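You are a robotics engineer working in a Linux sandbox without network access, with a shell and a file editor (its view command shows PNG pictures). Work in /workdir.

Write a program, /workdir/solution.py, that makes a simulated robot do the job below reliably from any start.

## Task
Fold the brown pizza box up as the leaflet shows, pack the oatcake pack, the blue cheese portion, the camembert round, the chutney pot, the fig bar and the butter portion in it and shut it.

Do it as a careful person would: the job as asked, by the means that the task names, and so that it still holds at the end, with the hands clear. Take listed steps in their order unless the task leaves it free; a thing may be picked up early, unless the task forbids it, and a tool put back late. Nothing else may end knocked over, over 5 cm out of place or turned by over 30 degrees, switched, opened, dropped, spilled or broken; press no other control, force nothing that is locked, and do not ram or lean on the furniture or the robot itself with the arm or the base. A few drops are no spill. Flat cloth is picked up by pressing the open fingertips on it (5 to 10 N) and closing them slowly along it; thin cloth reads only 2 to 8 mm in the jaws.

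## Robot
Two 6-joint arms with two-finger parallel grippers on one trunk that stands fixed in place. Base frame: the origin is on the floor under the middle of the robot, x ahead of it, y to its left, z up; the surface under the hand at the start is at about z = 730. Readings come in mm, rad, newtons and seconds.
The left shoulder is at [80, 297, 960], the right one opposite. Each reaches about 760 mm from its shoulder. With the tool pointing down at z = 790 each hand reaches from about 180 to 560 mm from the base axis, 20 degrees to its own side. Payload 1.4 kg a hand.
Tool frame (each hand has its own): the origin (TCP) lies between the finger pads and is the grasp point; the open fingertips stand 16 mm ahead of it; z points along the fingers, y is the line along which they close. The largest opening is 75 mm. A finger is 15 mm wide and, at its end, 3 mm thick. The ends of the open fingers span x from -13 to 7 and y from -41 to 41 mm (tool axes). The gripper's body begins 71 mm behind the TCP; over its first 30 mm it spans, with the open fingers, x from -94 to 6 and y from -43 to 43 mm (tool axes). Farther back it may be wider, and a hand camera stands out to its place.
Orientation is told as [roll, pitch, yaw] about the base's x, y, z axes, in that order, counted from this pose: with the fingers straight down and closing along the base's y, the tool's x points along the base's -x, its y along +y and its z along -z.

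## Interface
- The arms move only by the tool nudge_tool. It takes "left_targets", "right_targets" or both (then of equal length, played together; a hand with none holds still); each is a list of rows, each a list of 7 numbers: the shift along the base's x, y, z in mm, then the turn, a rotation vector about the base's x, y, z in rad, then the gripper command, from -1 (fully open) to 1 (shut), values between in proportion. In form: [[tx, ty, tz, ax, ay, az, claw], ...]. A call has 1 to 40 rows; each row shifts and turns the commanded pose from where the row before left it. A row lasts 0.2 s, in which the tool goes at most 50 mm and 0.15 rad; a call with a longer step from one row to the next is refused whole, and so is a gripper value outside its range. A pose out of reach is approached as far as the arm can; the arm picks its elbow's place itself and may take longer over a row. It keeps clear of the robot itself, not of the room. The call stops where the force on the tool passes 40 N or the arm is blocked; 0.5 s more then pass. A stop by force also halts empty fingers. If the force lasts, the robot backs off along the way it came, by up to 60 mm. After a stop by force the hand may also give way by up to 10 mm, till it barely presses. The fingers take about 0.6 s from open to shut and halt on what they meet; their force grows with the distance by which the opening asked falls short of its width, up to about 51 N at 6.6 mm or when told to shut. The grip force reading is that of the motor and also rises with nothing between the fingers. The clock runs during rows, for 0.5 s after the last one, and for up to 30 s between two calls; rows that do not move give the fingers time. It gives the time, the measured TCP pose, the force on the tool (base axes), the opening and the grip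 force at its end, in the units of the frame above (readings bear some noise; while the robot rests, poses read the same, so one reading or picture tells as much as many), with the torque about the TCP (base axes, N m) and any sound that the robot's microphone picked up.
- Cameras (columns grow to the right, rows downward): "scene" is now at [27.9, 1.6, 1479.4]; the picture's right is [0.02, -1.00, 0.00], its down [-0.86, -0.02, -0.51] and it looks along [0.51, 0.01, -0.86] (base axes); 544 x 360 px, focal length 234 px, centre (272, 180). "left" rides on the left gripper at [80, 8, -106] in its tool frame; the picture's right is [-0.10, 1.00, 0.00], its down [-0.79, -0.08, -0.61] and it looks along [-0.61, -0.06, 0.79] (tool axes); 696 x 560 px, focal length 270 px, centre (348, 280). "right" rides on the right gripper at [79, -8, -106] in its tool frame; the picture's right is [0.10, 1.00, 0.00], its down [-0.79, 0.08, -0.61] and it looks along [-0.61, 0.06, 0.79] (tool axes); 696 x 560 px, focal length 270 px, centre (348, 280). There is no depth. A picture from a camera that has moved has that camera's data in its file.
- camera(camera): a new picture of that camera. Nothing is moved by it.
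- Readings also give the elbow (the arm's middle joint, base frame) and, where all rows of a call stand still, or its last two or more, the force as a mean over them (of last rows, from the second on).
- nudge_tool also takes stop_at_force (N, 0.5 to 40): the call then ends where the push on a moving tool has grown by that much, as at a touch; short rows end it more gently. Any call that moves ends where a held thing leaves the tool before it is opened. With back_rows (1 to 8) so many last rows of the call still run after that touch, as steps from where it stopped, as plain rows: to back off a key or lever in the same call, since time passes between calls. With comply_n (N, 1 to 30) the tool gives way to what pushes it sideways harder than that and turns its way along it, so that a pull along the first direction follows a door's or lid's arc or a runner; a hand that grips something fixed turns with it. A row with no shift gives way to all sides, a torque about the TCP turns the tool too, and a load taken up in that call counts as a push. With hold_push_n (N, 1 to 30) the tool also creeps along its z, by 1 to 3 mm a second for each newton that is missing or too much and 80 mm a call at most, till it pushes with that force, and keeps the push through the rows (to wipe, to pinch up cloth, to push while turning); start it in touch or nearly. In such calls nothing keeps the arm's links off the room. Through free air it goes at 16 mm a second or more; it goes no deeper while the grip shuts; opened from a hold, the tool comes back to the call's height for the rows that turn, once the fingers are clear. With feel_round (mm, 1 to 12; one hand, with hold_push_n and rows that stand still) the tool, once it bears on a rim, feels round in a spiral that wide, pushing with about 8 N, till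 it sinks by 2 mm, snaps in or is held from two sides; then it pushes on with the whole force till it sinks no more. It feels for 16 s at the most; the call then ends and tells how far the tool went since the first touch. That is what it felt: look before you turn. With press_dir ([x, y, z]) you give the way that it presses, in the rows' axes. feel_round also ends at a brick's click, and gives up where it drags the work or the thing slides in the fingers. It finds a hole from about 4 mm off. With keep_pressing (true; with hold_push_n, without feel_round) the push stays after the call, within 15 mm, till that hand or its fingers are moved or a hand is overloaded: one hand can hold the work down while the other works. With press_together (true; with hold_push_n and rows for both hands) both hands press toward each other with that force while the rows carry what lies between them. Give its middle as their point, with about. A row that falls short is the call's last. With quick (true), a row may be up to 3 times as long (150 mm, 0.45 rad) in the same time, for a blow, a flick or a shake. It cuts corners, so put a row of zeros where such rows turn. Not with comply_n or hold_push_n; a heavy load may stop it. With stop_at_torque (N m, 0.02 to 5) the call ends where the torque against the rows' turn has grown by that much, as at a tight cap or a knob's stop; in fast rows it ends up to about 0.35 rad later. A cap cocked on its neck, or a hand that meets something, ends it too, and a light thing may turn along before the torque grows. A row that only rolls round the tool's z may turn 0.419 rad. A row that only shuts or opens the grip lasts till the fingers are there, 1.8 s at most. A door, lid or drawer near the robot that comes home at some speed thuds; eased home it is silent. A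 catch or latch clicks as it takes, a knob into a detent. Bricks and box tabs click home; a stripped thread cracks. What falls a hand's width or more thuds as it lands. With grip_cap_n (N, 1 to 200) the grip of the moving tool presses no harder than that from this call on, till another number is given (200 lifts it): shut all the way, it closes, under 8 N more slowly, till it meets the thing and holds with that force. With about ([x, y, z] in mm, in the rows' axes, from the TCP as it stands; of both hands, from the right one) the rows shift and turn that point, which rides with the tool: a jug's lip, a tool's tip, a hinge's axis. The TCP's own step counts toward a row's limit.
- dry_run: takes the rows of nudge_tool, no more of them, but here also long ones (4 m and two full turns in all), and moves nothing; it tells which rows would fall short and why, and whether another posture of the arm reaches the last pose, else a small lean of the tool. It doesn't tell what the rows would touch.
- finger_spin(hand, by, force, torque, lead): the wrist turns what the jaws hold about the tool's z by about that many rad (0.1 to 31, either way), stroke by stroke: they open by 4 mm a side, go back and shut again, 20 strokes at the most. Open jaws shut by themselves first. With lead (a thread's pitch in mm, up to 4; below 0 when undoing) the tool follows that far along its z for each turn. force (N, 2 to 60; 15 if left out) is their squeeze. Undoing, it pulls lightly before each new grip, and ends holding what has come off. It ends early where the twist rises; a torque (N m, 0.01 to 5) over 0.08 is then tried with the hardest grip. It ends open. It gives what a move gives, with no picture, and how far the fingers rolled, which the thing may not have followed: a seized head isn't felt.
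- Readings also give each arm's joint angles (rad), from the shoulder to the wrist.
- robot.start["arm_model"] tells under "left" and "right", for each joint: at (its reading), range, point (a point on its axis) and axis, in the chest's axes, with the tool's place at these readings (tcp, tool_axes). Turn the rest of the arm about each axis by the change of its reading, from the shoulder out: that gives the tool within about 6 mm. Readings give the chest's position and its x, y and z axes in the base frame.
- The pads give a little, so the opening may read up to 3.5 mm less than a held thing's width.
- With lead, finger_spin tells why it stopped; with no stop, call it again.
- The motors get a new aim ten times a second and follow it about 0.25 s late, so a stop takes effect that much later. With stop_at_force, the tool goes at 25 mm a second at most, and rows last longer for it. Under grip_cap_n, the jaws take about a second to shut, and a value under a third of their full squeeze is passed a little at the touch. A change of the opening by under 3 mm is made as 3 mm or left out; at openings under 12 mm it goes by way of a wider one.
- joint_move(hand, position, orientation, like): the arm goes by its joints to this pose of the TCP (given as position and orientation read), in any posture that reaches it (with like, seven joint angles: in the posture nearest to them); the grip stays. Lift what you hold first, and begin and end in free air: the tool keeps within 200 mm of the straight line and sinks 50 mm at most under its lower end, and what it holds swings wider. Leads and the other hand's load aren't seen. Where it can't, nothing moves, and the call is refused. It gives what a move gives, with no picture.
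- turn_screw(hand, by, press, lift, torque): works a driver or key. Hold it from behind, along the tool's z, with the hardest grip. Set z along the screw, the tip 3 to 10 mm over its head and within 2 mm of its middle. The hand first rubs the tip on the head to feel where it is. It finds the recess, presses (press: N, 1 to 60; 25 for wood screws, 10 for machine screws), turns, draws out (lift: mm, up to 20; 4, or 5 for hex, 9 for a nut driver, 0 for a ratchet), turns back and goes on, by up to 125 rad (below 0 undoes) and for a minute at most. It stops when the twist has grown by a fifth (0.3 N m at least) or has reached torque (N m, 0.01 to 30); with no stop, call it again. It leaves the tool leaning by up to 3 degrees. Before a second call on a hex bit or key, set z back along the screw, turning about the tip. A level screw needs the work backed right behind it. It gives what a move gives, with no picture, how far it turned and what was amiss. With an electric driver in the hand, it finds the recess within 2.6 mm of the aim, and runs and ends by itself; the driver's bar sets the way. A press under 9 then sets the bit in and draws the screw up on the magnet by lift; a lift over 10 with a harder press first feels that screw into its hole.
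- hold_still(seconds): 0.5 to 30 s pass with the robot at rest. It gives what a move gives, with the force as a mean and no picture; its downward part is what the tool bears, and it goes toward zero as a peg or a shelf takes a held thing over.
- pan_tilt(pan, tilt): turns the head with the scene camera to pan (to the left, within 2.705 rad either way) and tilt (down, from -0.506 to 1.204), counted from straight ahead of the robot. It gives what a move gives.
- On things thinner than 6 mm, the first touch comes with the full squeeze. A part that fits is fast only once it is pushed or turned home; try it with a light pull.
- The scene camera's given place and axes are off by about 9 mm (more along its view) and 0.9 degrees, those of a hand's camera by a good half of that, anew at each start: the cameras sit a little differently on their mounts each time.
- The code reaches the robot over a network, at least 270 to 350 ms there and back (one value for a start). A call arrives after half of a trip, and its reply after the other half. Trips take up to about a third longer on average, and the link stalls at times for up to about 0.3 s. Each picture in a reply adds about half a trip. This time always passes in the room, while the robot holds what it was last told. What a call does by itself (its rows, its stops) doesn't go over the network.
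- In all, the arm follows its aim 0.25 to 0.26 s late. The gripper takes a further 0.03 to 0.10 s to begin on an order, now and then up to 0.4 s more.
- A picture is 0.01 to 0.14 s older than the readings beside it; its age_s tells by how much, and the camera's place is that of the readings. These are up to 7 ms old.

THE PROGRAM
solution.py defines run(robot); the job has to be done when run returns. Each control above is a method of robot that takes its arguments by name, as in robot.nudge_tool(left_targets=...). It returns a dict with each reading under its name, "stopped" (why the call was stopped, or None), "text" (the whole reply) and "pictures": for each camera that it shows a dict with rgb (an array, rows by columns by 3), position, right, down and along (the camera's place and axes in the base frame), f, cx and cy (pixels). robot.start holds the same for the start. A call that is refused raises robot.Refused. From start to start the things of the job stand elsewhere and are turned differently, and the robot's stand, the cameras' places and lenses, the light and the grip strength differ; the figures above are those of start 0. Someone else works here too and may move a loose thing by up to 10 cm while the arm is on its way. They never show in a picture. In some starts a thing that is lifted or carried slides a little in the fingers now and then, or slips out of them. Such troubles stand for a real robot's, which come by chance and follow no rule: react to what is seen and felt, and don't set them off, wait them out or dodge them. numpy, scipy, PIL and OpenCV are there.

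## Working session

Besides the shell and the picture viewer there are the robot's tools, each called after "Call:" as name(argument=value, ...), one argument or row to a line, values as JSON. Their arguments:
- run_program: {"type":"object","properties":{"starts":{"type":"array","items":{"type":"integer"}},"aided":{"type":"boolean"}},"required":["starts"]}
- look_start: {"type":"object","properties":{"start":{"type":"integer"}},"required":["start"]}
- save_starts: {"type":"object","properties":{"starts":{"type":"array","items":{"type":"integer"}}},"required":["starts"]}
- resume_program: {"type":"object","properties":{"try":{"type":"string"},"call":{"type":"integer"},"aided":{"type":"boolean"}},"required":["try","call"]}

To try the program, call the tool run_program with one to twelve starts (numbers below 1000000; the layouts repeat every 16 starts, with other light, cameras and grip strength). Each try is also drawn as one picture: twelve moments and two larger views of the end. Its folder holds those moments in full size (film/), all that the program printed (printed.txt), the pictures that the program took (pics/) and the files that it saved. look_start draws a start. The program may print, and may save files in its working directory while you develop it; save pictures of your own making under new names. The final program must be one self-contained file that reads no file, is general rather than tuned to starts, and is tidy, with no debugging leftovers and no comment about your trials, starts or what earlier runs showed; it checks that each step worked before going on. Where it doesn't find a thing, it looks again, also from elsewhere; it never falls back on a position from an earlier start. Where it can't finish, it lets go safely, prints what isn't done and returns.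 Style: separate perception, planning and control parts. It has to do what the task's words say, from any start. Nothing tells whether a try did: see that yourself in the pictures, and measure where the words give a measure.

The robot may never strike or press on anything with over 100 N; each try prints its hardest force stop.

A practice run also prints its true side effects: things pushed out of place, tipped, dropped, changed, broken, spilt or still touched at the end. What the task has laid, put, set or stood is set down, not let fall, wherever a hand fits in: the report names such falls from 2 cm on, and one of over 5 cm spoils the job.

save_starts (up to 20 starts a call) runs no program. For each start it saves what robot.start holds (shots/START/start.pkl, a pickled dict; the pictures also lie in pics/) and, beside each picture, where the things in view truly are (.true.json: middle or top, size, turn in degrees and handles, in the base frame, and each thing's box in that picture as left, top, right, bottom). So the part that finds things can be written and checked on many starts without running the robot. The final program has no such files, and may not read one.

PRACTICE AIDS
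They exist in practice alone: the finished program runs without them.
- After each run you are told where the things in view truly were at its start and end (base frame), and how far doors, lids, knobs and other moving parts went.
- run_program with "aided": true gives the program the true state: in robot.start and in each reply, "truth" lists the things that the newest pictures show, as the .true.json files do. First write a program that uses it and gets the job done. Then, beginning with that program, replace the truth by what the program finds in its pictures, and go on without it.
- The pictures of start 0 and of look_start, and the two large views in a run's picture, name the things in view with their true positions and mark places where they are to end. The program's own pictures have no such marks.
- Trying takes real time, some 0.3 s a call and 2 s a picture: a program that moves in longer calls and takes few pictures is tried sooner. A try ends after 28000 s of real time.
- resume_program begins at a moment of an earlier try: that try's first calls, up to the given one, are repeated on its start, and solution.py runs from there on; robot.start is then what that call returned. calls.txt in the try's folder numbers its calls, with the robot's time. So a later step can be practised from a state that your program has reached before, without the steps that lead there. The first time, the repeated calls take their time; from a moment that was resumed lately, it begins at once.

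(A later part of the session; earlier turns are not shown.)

```bash
cd /workdir; for s in 116 117 120 121 122; do echo "== $s"; awk '/^# pack/{p=1} /^# shut/{p=0} p' runs/063_start$s/log.txt | sed -E 's/ r\([^)]*\)//g' | grep -B6 -E "INTERR|REJECT" | cut -c1-140 | head -24; done; echo; for s in 112 114 116 117 118 119 120 121 122 123; do awk '/^# pack/{p=1} /^# shut/{p=0} p' runs/063_start$s/log.txt | tail -7 | grep -E '^    ' | awk '{printf "%s %s;",substr($1,1,3),($2+0>0?$2:$3)}'; echo; done
```

```text
== 116
  342 964s L(-28 320 34) e(-1 2 -1) f(1 -0 -3) w63 g0 |  [453 -94 -1]
  343 968s L(-30 321 6) e(-3 2 -1) f(-0 0 2) w43 g6 |  [453 -94 -1]
 > stow camembe left L1 p25 (51 -39)
  344 971s L(-29 320 37) e(-2 1 -0) f(1 -0 -3) w43 g6 |  [453 -94 -1]
  345 974s L(-33 321 5) e(-6 3 -2) f(1 -0 -4) w43 g5 |  [453 -94 -1]
  346 976s L(-21 319 77) e(6 1 1) f(-2 0 4) w53 g0 |  [453 -94 -1]
  INTERRUPTED stow no room for the food ['stow:2025']
--
 > stow chutney left L1 p25 (51 -39)
  361 1015s L(43 343 36) e(-3 1 -1) f(1 -0 -1) w42 g6 |  [453 -94 -1]
  362 1016s L(43 343 36) e(-3 0 -1) f(0 -0 -1) w42 g6 |  [453 -94 -1]
  363 1017s L(42 342 33) e(-4 -0 -4) f(-0 0 1) w42 g6 |  [453 -94 -1]
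  364 1020s L(41 342 5) e(-5 -0 -2) f(1 -0 -4) w42 g7 |  [453 -94 -1]
  365 1022s L(49 341 76) e(4 -1 -0) f(-2 0 4) w51 g0 |  [453 -94 -1]
  INTERRUPTED stow no room for the food ['stow:2025']
--
  379 1059s L(-30 321 7) e(-2 1 -0) f(0 -0 1) w43 g6 |  [453 -94 -1]
 > stow camembe left L1 p25 (51 -39)
  380 1062s L(-32 320 36) e(-4 0 -1) f(2 -0 -3) w43 g6 |  [453 -94 -1]
  381 1064s L(-29 320 36) e(-1 0 -1) f(1 -0 -2) w43 g6 |  [453 -94 -1]
  382 1066s L(-33 320 5) e(-5 0 -2) f(1 -0 -5) w43 g6 |  [453 -94 -1]
  383 1068s L(-24 319 77) e(4 -1 1) f(-3 1 5) w53 g0 |  [453 -94 -1]
  INTERRUPTED stow no room for the food ['stow:2025']
== 117
  323 913s L(-123 289 69) e(-3 3 -3) f(0 -0 -1) w75 g0 |  [417 -97 -1]
    camembe 0.55 at(290 197 0) err(-3 2 0)
  325 916s L(-124 291 32) e(-4 2 -2) f(1 0 -1) w63 g0 |  [417 -97 -1]
  326 917s L(-124 291 31) e(-4 2 -3) f(0 0 1) w63 g0 |  [417 -97 -1]
  327 918s L(-123 291 31) e(-3 2 -2) f(-0 0 3) w63 g0 |  [417 -97 -1]
  328 922s L(-122 290 3) e(-2 2 -3) f(-1 0 5) w28 g0 |  [417 -97 -1]
  INTERRUPTED take missed the food ['take:1988']
== 120
  324 912s L(-50 -40 35) e(-0 -1 -1) f(0 0 -1) w52 g6 |  [423 -88 -2]
  325 915s L(-53 -37 3) e(-3 2 -3) f(0 0 -2) w52 g5 |  [423 -88 -2]
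  326 917s L(-48 -43 74) e(2 -4 -2) f(-1 1 3) w62 g0 |  [423 -88 -2]
 > take butter  left L1 p15
  327 920s L(-65 254 68) e(-4 2 -4) f(0 -0 0) w75 g0 |  [423 -88 -2]
    butter  0.18 at(382 184 48) err(-20 12 -6)
  INTERRUPTED take food not where expected ['take:1971']
== 121
  337 960s L(60 274 34) e(-4 1 -3) f(2 -1 -3) w61 g0 |  [424 -189 -1]
  338 961s L(63 273 36) e(-2 -0 -1) f(2 -1 -2) w61 g0 |  [424 -189 -1]
  339 965s L(65 272 11) e(0 -1 2) f(-1 0 1) w41 g5 |  [424 -189 -1]
 > stow chutney left L1 p41 (51 33)
  STOP 340 stopped in row 7 (left hand): the held thing left the tool; the commanded pose is now the measured one
  340 968s L(57 159 105) e(5 132 25) f(-14 -5 2) w18 g0 |  [424 -189 -1]
  INTERRUPTED shoot stopped in row 7 (left hand): the held thing left the tool;  ['shoot:1014', 'play:959']
== 122
  331 970s L(-24 297 69) e(-4 -1 -3) f(1 -0 -1) w75 g0 |  [426 -204 -2]
    camembe 0.63 at(403 99 0) err(-8 1 0)
  333 973s L(-28 300 34) e(-4 -1 -2) f(1 -0 -2) w63 g0 |  [426 -204 -2]
  334 974s L(-27 300 34) e(-3 -0 -2) f(1 -0 -1) w63 g0 |  [426 -204 -2]
  335 975s L(-26 300 34) e(-2 -0 -2) f(0 0 -0) w63 g0 |  [426 -204 -2]
  336 979s L(-25 300 9) e(-1 -0 1) f(0 0 1) w32 g0 |  [426 -204 -2]
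  INTERRUPTED take missed the food ['take:1988']

oat 0.80;blu 0.81;cam 0.78;chu 0.72;fig 0.74;but 0.86;
oat 0.78;blu 0.83;cam 0.82;chu 0.68;fig 0.77;but 0.78;
oat 0.78;blu 0.85;cam 0.80;chu 0.70;fig 0.76;but 0.85;
oat 0.76;blu 0.81;cam 0.79;chu 0.73;fig 0.75;but 0.83;
oat 0.82;blu 0.79;cam 0.76;chu 0.73;fig 0.76;but 0.83;
oat 0.79;blu 0.80;cam 0.80;chu 0.74;fig 0.68;but 0.83;
oat 0.78;blu 0.83;cam 0.75;chu 0.66;fig 0.69;but 0.55;
oat 0.78;blu 0.80;cam 0.76;chu 0.73;fig 0.70;but 0.79;
oat 0.82;blu 0.80;cam 0.81;chu 0.74;fig 0.74;but 0.77;
oat 0.80;blu 0.87;cam 0.76;chu 0.69;fig 0.76;but 0.72;
```

```bash
cd /workdir; wc -l src/*.py
```

```text
   219 src/a_geom.py
   395 src/b_see.py
   112 src/c_food.py
   292 src/d_ctl.py
   856 src/e_plan.py
   200 src/f_pack.py
  2074 total
```

```bash
cd /workdir; cat src/e_plan.py | head -420
```

```text
# ====================================================================================== planning

class Frame:
    """The box's axes at a place (x, y, yaw)."""

    def __init__(self, place):
        self.place, self.R = np.array(place, float), turn(UP, place[2])
        self.origin, self.X, self.Y = np.array([place[0], place[1], TABLE]), self.R[:, 0], self.R[:, 1]

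    def at(self, x, y, z):
        return self.origin + self.R @ (x, y, z)

    def local(self, points):
        return (points - self.origin) @ self.R

    def front_tool(self, roll, lean):
        """Jaws across the front wall; the fingers point to the front by `roll`, away from the robot by `lean`."""
        along = (self.Y * sin(roll) - UP * cos(roll)) * cos(lean) + self.X * sin(lean)
        return tool_axes(along, self.Y * cos(roll) + UP * sin(roll))

    def on_lid(self, back, lid, x, along, height):
        """A point of the lid for these angles of back wall and lid, `height` off its inner face."""
        wall, top, normal = (np.array([0, -cos(a), sin(a)]) for a in (back, back + lid, back + lid + 90))
        return self.at(*(np.array([x, -99.2, CARD / 2]) + 49 * wall + along * top + height * normal))

    def on_flap(self, lid, flap, x, along):
        """A point of the flap for these angles of lid and flap, with the back wall up."""
        return self.on_lid(89, lid, x, PANELS['lid'].length + along * cos(flap), along * sin(flap))


class Crease:
    """The spot where a crease of the lying blank is worked, and the finger that stands inside it."""

    SPOTS = {'near side': (-94, 0, -1), 'far side': (94, 0, 1), 'inner': (-16, 151.5, -1), 'flap': (-25, -336.5, 1),
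             'near wing': (-89.6, -257, -1), 'far wing': (89.6, -257, 1)}

    def __init__(self, name, place):
        frame, (x, y, self.finger) = Frame(place), self.SPOTS[name]
        self.name, self.length = name, PANELS[name].length
        self.point, self.out = frame.at(x, y, CARD), frame.R @ PANELS[name].out
        self.axis = cross(self.out, UP)

    def tool(self, roll, lean=0):
        """Jaws across the crease, rolled the way that the panel folds."""
        return tool_axes(self.out * sin(roll) - UP * cos(roll), -self.finger * self.out) @ turn(EY, -lean)

    def astride(self, roll, height, aside=0):
        """Tool pose with the fingertips `height` up a panel that stands at 90 + roll degrees."""
        R = self.tool(roll)
        return self.point - UP * CARD / 2 - height * R[:, 2] - aside * self.finger * R[:, 1], R

    def place_for(self, x, yaw):
        """The box's place that has this spot at x, and at its present y."""
        return np.r_[(x, self.point[1]) - (turn(UP, yaw) @ [*self.SPOTS[self.name][:2], 0])[:2], yaw]


class Site:
    """Places for the box that suit the arms' reach and keep clear of the table's edge, the tray and the back."""

    def __init__(self, edge, back, tray):
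        self.edge = edge
        self.near_crease = max(edge - 4, 314)
        far_x, near_x = np.clip(back - 150, edge + 55, 405), max(edge + 100, 400)
        self.walls = np.array([far_x, min(-220, tray - 232), 0])
        self.front = np.array([near_x, min(-130, tray - 232), 0])
        lid_y = min(-90, tray - 135)
        self.rolled = np.array([near_x, max(self.front[1], min(lid_y, -130)), 0])
        skew = -8 if lid_y < -150 else 0
        self.near_wing = np.array([(max(edge + 8, 312) if edge > 265 else 326) + 89.6 - 4.4 * skew, lid_y, skew])
        self.far_wing = np.array([far_x, lid_y, skew])
        self.packing = np.array([max(edge + 95, 405), lid_y, 0])


def first(options, test):
    for option in options:
        if test(option):
            return option
    raise Interrupted('out of reach')


class Bench:
    """What all steps share: looking, going about, moving the box and trying again."""

    PARK = {'left': (np.array([300, 370, 930.0]), upright(0)), 'right': (np.array([270, -560, 930.0]), upright(-30))}

    def __init__(self, robot):
        self.body = Body(robot)
        self.left, self.right = self.body.hands
        self.belief = Belief({hand.name: hand.nominal for hand in self.body.hands})
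        self.foods, self.site, self.doubts, self.located, self.carried = foods(), None, {}, False, None
        for hand in self.body.hands:
            if hand.name in robot.start['pictures']:
                self.belief.check_mount(self.body.shoot(hand, robot.start['pictures'][hand.name]))
        self.calibrate()

    @property
    def frame(self):
        return Frame(self.belief.place)

    def calibrate(self):
        for hand in self.body.hands:
            hand.calibrate(*self.belief.true_arm(hand.name))

    def persist(self, step, tries):
        """Repeat a step till it reports that it is done; after a mishap, free the hands first."""
        mishap = False
        for _ in range(tries):
            try:
                if mishap:
                    self.free_hands()
                mishap = False
                if step():
                    return True
            except (Interrupted, ValueError):
                mishap = True
        return False

    def free_hands(self):
        for hand in self.body.hands:
            hand.cancel()
        for hand in self.body.hands:
            if hand.aim.squeeze or hand.tip()[0][2] < TABLE + 150:
                self.body.withdraw(hand)
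        self.belief.loosen(10, 3)
        self.park(self.left)

    def travel(self, hand, point, R, width=None, finger=0):
        if hand.adrift and not hand.rows and hand.tip()[0][2] > TABLE + HOVER - 20:
            self.body.regain(hand)
        turns, shifts = panel_poses(self.belief.place, self.belief.angles)
        box = np.einsum('nij,nj->ni', turns[EDGE_PANEL], EDGE_POINT) + shifts[EDGE_PANEL]
        box = box[(box[:, 2] > TABLE + 30) & self.located]
        hand.travel(point, R, width, finger, np.r_[np.c_[box, np.full(len(box), 2)], self.body.other(hand).spheres()])

    def hover(self, hand, point, heading):
        for veer in (0, -25, 25, -50, 50, -75):
            with suppress(Interrupted):
                return self.travel(hand, point, hand.leaned(point, upright(heading + veer)), None if hand.aim.squeeze else 60)
        raise Interrupted('out of reach')

    def front_pose(self, hand, points, roll, least=6):
        """Jaws across the front wall, leaning no more than it takes to reach all the points."""
        frame = self.frame
        return frame.front_tool(roll, first(range(least, 70, 2), lambda a: all(hand.reaches(p, frame.front_tool(roll, a - 2)) for p in points)))

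    def park(self, hand):
        if norm(hand.aimed_tip()[0] - self.PARK[hand.name][0]) > 30:
            self.travel(hand, *self.PARK[hand.name])
            self.body.play()

    def stand_clear(self):
        self.free_hands()
        self.park(self.right)
        return True

    def expect(self, name, angle, low=None, high=None):
        """Note what a crease should be at now; with a range, it is sought there at the next inspection."""
        self.belief.set_angle(name, angle, 3)
        self.doubts.pop(name, None)
        if low is not None:
            self.doubts[name] = (low, high)

    def look(self, hand, measure=()):
        """Update the belief from where the hand is, and seek the named creases. Gives the shot, or None."""
        shot = self.body.shoot(hand)
        self.belief.check_mount(shot)
        unknown = {name: self.doubts[name] for name in measure if name in self.doubts}
        if not self.belief.track(shot, unknown, [name for name in self.doubts if name not in unknown]):
            return None
        self.doubts = {name: span for name, span in self.doubts.items() if name not in unknown}
        self.calibrate()
        return shot

    def inspect(self, hand, spot, heading, measure=()):
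        """Look at the box with the fingertips at a spot of its frame; search for it if it isn't there."""
        for _ in range(2):
            point = self.frame.at(*spot)
            self.hover(hand, np.maximum(point, (250, -999, 0)), self.belief.place[2] + heading)
            shot = self.look(hand, measure)
            if shot:
                return shot
            self.search()
        raise Interrupted('box not recognised')

    def confirm(self, hand):
        """Look from where the hand is, before it acts."""
        if not self.look(hand):
            self.free_hands()
            self.search()
            raise Interrupted('box not where expected')

    def search(self):
        """Find the box from high up, wherever it lies on the table."""
        self.park(self.left)
        for x, y, heading in ((380, -270, 0), (370, -170, 10), (340, -380, 15)):
            self.hover(self.right, np.array([x, y, 985.0]), heading)
            shot = self.body.shoot(self.right)
            if self.belief.find(shot, np.arange(280, 640, 8.0), np.arange(-420, 40, 8.0), np.arange(-45, 40, 3.0), self.doubts):
                self.located = True
                self.calibrate()
                return shot
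        raise Interrupted('box not found')

    def seek_foods(self, shot, wanted, spots, least=0.5):
        """Update the places of those foods that show near the spots; gives the others."""
        camera, missing = self.belief.camera(shot)[0], []
        for food in wanted:
            place, quality = food.seek(shot, camera, spots)
            if quality > least:
                food.place = place
            else:
                missing.append(food)
        return missing

    def food_shot(self, hand):
        shot = self.body.shoot(hand)
        shot.mask_robot(*self.belief.camera(shot)[:2])
        return shot

    def scout(self, wanted):
        """Look for foods over the tray's side of the table, from one place after another."""
        for x, y, heading in ((370, 130, -20), (420, 210, -10), (330, 20, -20), (300, 200, 10), (420, 60, -60)):
            if wanted:
                self.hover(self.left, np.array([x, y, 930.0]), heading)
                wanted = self.seek_foods(self.food_shot(self.left), wanted, spots_around((460, 130), 250))
        return wanted

    def survey(self):
        """Find box, foods and table edge; the views from all sides also calibrate the arms."""
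        shots = [self.search(), self.inspect(self.right, (-20, -150, 115), 70)]
        self.hover(self.left, np.array([370, 130, 945.0]), -20)
        shots += [self.inspect(self.right, (-30, -90, 95), -30), self.look(self.left) or self.food_shot(self.left)]
        missing = self.scout(self.seek_foods(shots[-1], self.foods, spots_around((460, 130), 250)))
        places = np.array([food.place[:2] for food in self.foods if food not in missing], 'f4')
        if len(places) < 4:
            return False
        centre, size, angle = cv2.minAreaRect(places)
        tray = cv2.boxPoints((centre, np.add(size, 100), angle))[:, 1].min()
        turns, shifts = panel_poses(self.belief.place, self.belief.angles)
        blank = EDGE_POINT @ turns[0].T + shifts[0]
        edge = table_edge([(shot, self.belief.camera(shot)[0]) for shot in shots])
        self.site = Site(edge, blank[:, 0].max(), max(tray, blank[:, 1].max()))
        self.park(self.left)
        return True

    def drag(self, shift):
        """Slide the flat blank under a fingertip."""
        hand, start = self.right, self.frame.at(-35, -55, CARD)
        end = start + 1.1 * shift
        facing = upright(hand.bearing(start))
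        R, last = hand.leaned(start + 3 * UP, hand.leaned(start + HOVER * UP, facing)), hand.leaned(end, facing)
        self.travel(hand, start + HOVER * UP, R, 12)
        hand.go(start + 6 * UP, speed=90)
        hand.go(start, force=-9 * UP)
        hand.go(start + 4 * unit(shift), force=3.5 * unit(shift) - 9 * UP)
        hand.go(end, last, force=3.5 * unit(shift) - 9 * UP, speed=50)
        hand.rest(1)
        hand.go()
        hand.go(end + HOVER * UP, hand.leaned(end + HOVER * UP, last))
        self.body.play()
        self.belief.place[:2] += shift[:2]
        self.belief.loosen(6 + 0.15 * norm(shift), 3)

    def grip_side(self, name, y, roll, lean=0):
        """Take a standing side wall by its faces."""
        hand, crease = self.right, Crease(name, self.belief.place)
        point = crease.point + y * self.frame.Y + 20 * UP
        lean = first(range(lean, -20, -3), lambda a: all(hand.reaches(point + z * UP, crease.tool(roll, a), 0, 50) for z in (0, 52)))
        self.travel(hand, point + 52 * UP + 3 * crease.out, crease.tool(roll, lean), 50)
        hand.go(point + 3 * crease.out, speed=80)
        hand.go(point, width=3, squeeze=SHUT)
        hand.rest(4)
        self.body.play(cap=200)
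        if not hand.holds(1, 10):
            raise Interrupted('missed the side wall')
        self.expect(name, 89)

    def shift(self, hands, end, start=None):
        """Carry the held box over the table to another place."""
        start = self.frame if start is None else Frame(start)
        way = end - start.place
        count = int(norm(way * [1, 1, 5]) / 20) + 1
        for hand in hands:
            (point, R), force = hand.aimed_tip(hand.aim.finger), hand.aim.force
            for share in np.arange(1, count + 1) / count:
                frame = Frame(start.place + way * share)
                hand.go(frame.at(*start.local(point)), frame.R @ start.R.T @ R, force=force, speed=200)
            hand.rest(1)
        self.belief.place[:] = end
        self.belief.loosen(4, 1 + 0.15 * abs(way[2]))

    def let_go(self, hand, width=40):
        hand.go()
        hand.go(width=width)
        hand.rest(1)
        point, R = hand.aimed_tip(hand.aim.finger)
        point = np.r_[point[:2], max(TABLE + HOVER + 4, point[2] + 20)]
        hand.go(point, hand.leaned(point, R))
        self.body.play(cap=200)

    def leeway(self, place, slack):
        """Twice the slack for a place to which the box has been carried already."""
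        return np.multiply(slack, 2 if np.array_equal(place, self.carried) else 1)

    def astray(self, place, slack=(18, 30, 7)):
        return (abs(self.belief.place - place) > self.leeway(place, slack)).any()

    def carry(self, place):
        """Move the box by its near side wall."""
        self.grip_side('near side', 20, -1)
        self.shift([self.right], place)
        self.let_go(self.right)
        self.carried = place
        self.expect('near side', 84)


class Folder:
    """Folds the blank as the leaflet shows."""

    PINCHES = [(17, 6, 0.3), (21, 6, 0.1), (14, 4, 0.3)]    # squeeze, inward pull and share of the push, try by try

    # The inner fingertip's marks for the front strip: y, z, roll, width, and push along y and z. The front wall is
    # raised by its own face. Then the fingertip presses close beside the narrow rim, so that the rim folds over the
    # ears before the inner wall comes down.
    UNDER_STRIP = [(217, 40, -42, 0, 0, 0), (213, 7, -42, 0, 0, 0), (170, 8, -44, 0, -1.5, 0)]
    FRONT_UP = [(143, 22, -50, 0, -2.5, 3), (126, 36, -54, 0, -4, 2), (102, 40, -55, 0, -5, -1.5)]
    OVER_RIM = [(100, 58, -55, 24, -5, 1.5), (92, 68, -55, 42, -5, 0.5), (80, 72, -55, 50, -5.5, -1), (72, 66, -56, 52, -5, -2.5)]
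    RIM_DOWN = [(91, 62, -65, 22, -4, -3), (89, 58, -62, 22, -4, -8), (87, 54, -56, 33, -7, -11), (84, 48, -48, 32, -7, -14),
                (81, 38, -30, 26, -4, -15), (78, 22, -4, 23, -2, -7)]
    STROKES = [(2, 12, 19), (2, 10, 18), (4, 14, 22), (0, 8, 16), (4, 10, 18), (2, 15, 23)]    # roll, grip and push for the tabs

    # The right fingertip's marks on the lid: angles of back wall and lid, distance from the crease, push forward and down.
    LOWERING = [(90, 36, 122, 1, 2), (90, 48, 105, 1, 2.5), (90, 58, 85, 0, 3), (90, 65, 66, -0.5, 3.8)]
    RIGHTING = [(62, 50, 48, 2, 1), (76, 54, 50, 3, 2), (90, 58, 54, 3, 3.5), (90, 65, 66, 1, 3.8)]

    def __init__(self, bench):
        self.bench, self.body, self.belief = bench, bench.body, bench.belief
        self.left, self.right = bench.left, bench.right
        self.overfolds, self.lifts, self.just_lifted = dict.fromkeys(NAMES, 0), dict.fromkeys(NAMES, 0), None

    def measure(self, name):
        """The angle of a crease of the lying blank, seen from where its panel isn't edge on."""
        x, y, _ = Crease.SPOTS[name]
        outside = 20 if 'far' in name else 100 if 'near' not in name else 70 if self.belief.angle(name) < 60 else -60
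        spot = np.array([x, y, HOVER + 6]) + outside * PANELS[name].out
        self.bench.inspect(self.right, spot, 0 if name in ('inner', 'flap') else 90, [name])
        return self.belief.angle(name)

    def land(self, crease, inset, roll, push, load, width):
        """Press the inner finger on the card beside a crease, the outer one beyond the panel's edge."""
        hand, point = self.right, crease.point - inset * crease.out
        self.bench.travel(hand, point + (HOVER - 5) * UP, crease.tool(roll), width, crease.finger)
        hand.go(point + 20 * UP, speed=80)
        hand.rest(1)
        self.body.settle(hand, cap=200)
        hand.go(point + 2 * UP, speed=35)
        hand.rest(1)
        hand.go(point, force=-push * UP, load=load * crease.finger)
        self.body.play()
        self.belief.loosen(9, 2.5)

    def leave(self, crease, roll, width):
        hand = self.right
        point = hand.aimed_tip(crease.finger)[0]
        hand.go(point, crease.tool(roll), hand.width, 2, force=-6 * UP)
        hand.go(width=width, force=-6 * UP)
        hand.go(point + 5 * UP)
        hand.go(point + HOVER * UP, crease.tool(0))
        self.body.play(cap=200)

    def lift(self, crease, inset=18, top=24):
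        """Pinch a flat panel's edge against the finger that pins the card, and roll it off the table."""
        hand, (cap, pull, load) = self.right, self.PINCHES[self.lifts[crease.name] % len(self.PINCHES)]
        self.lifts[crease.name] += 1
        self.bench.expect(crease.name, 12, 0, 40)
        self.land(crease, inset, -4, 21, load - 0.1, min(crease.length + inset + 10, 75))
        hand.go(width=crease.length + inset - 2, squeeze=8, force=-21 * UP - pull * crease.out, load=load * crease.finger)
        hand.rest(2)
        self.body.play(cap=cap)
        hand.go(R=crease.tool(8), width=hand.width, squeeze=25, force=-21 * UP - pull * crease.out, swing=0.14)
        hand.go(R=crease.tool(top), force=-19 * UP - 2 * crease.out, swing=0.25)
        self.body.play()
        self.leave(crease, top - 12, 75)

    def roll_up(self, crease, angle, top=52, inset=8):
        """Hold a lifted panel between its edge and its crease, and roll it further."""
        hand, out = self.right, crease.out
        top = first(range(top, 20, -2), lambda roll: hand.reaches(crease.point, crease.tool(roll + 1), crease.finger, 45))
        width = inset + crease.length * cos(angle + 3) + 1.5 * sin(angle)
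        self.bench.expect(crease.name, 28, 0, 48)
        self.land(crease, inset, -3, 19, 0.6 if angle < 15 else 1, min(width + 18, 75))
        hand.go(crease.point - (inset - 3) * out, width=width, squeeze=10, force=-19 * UP - 2 * out)
        hand.rest(3)
        self.body.play(cap=11)
        hand.go(R=crease.tool(0.4 * top), width=hand.width, squeeze=25, force=-18 * UP - out, moment=0.25 * crease.axis, swing=0.3)
        self.body.play(cap=14)
        hand.go(R=crease.tool(top), width=hand.width, squeeze=25, force=-15 * UP, moment=0.4 * crease.axis, swing=0.25)
        self.body.play(cap=17)
        self.leave(crease, top - 22, 68)

    def bend_over(self, crease, angle, top, work, end):
        """Take a half-raised panel by its faces and, with the box at `work`, bend it so far over that it
        springs back to upright. The box is left at `end`."""
        hand, name, length = self.right, crease.name, crease.length
        roll = first(np.arange(max(-14, angle - 92), 12, 2), lambda r: all(hand.reaches(*crease.astride(r, h, 20)) for h in (10, 70)))
        gap = 90 + roll - angle
        inner, outer = -8 if angle < 60 else -18, max(length * sin(gap), 0) + 18
        low = max(outer * np.tan(rad(-roll)) + 1, 4)
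        height = np.clip(length * (1 - cos(gap)) + low - 3, 10, length - 20)
        if angle > 60:
            low = height = length - 26
        point, R = crease.astride(roll, low, (inner + outer) / 2)
        self.bench.travel(hand, point + 64 * UP, R, outer - inner)
        hand.go(point + 40 * UP, speed=70)
        hand.rest(1)
        self.body.settle(hand, cap=200)
        self.bench.expect(name, angle, 0, 100)
        self.belief.loosen(8, 2)
```

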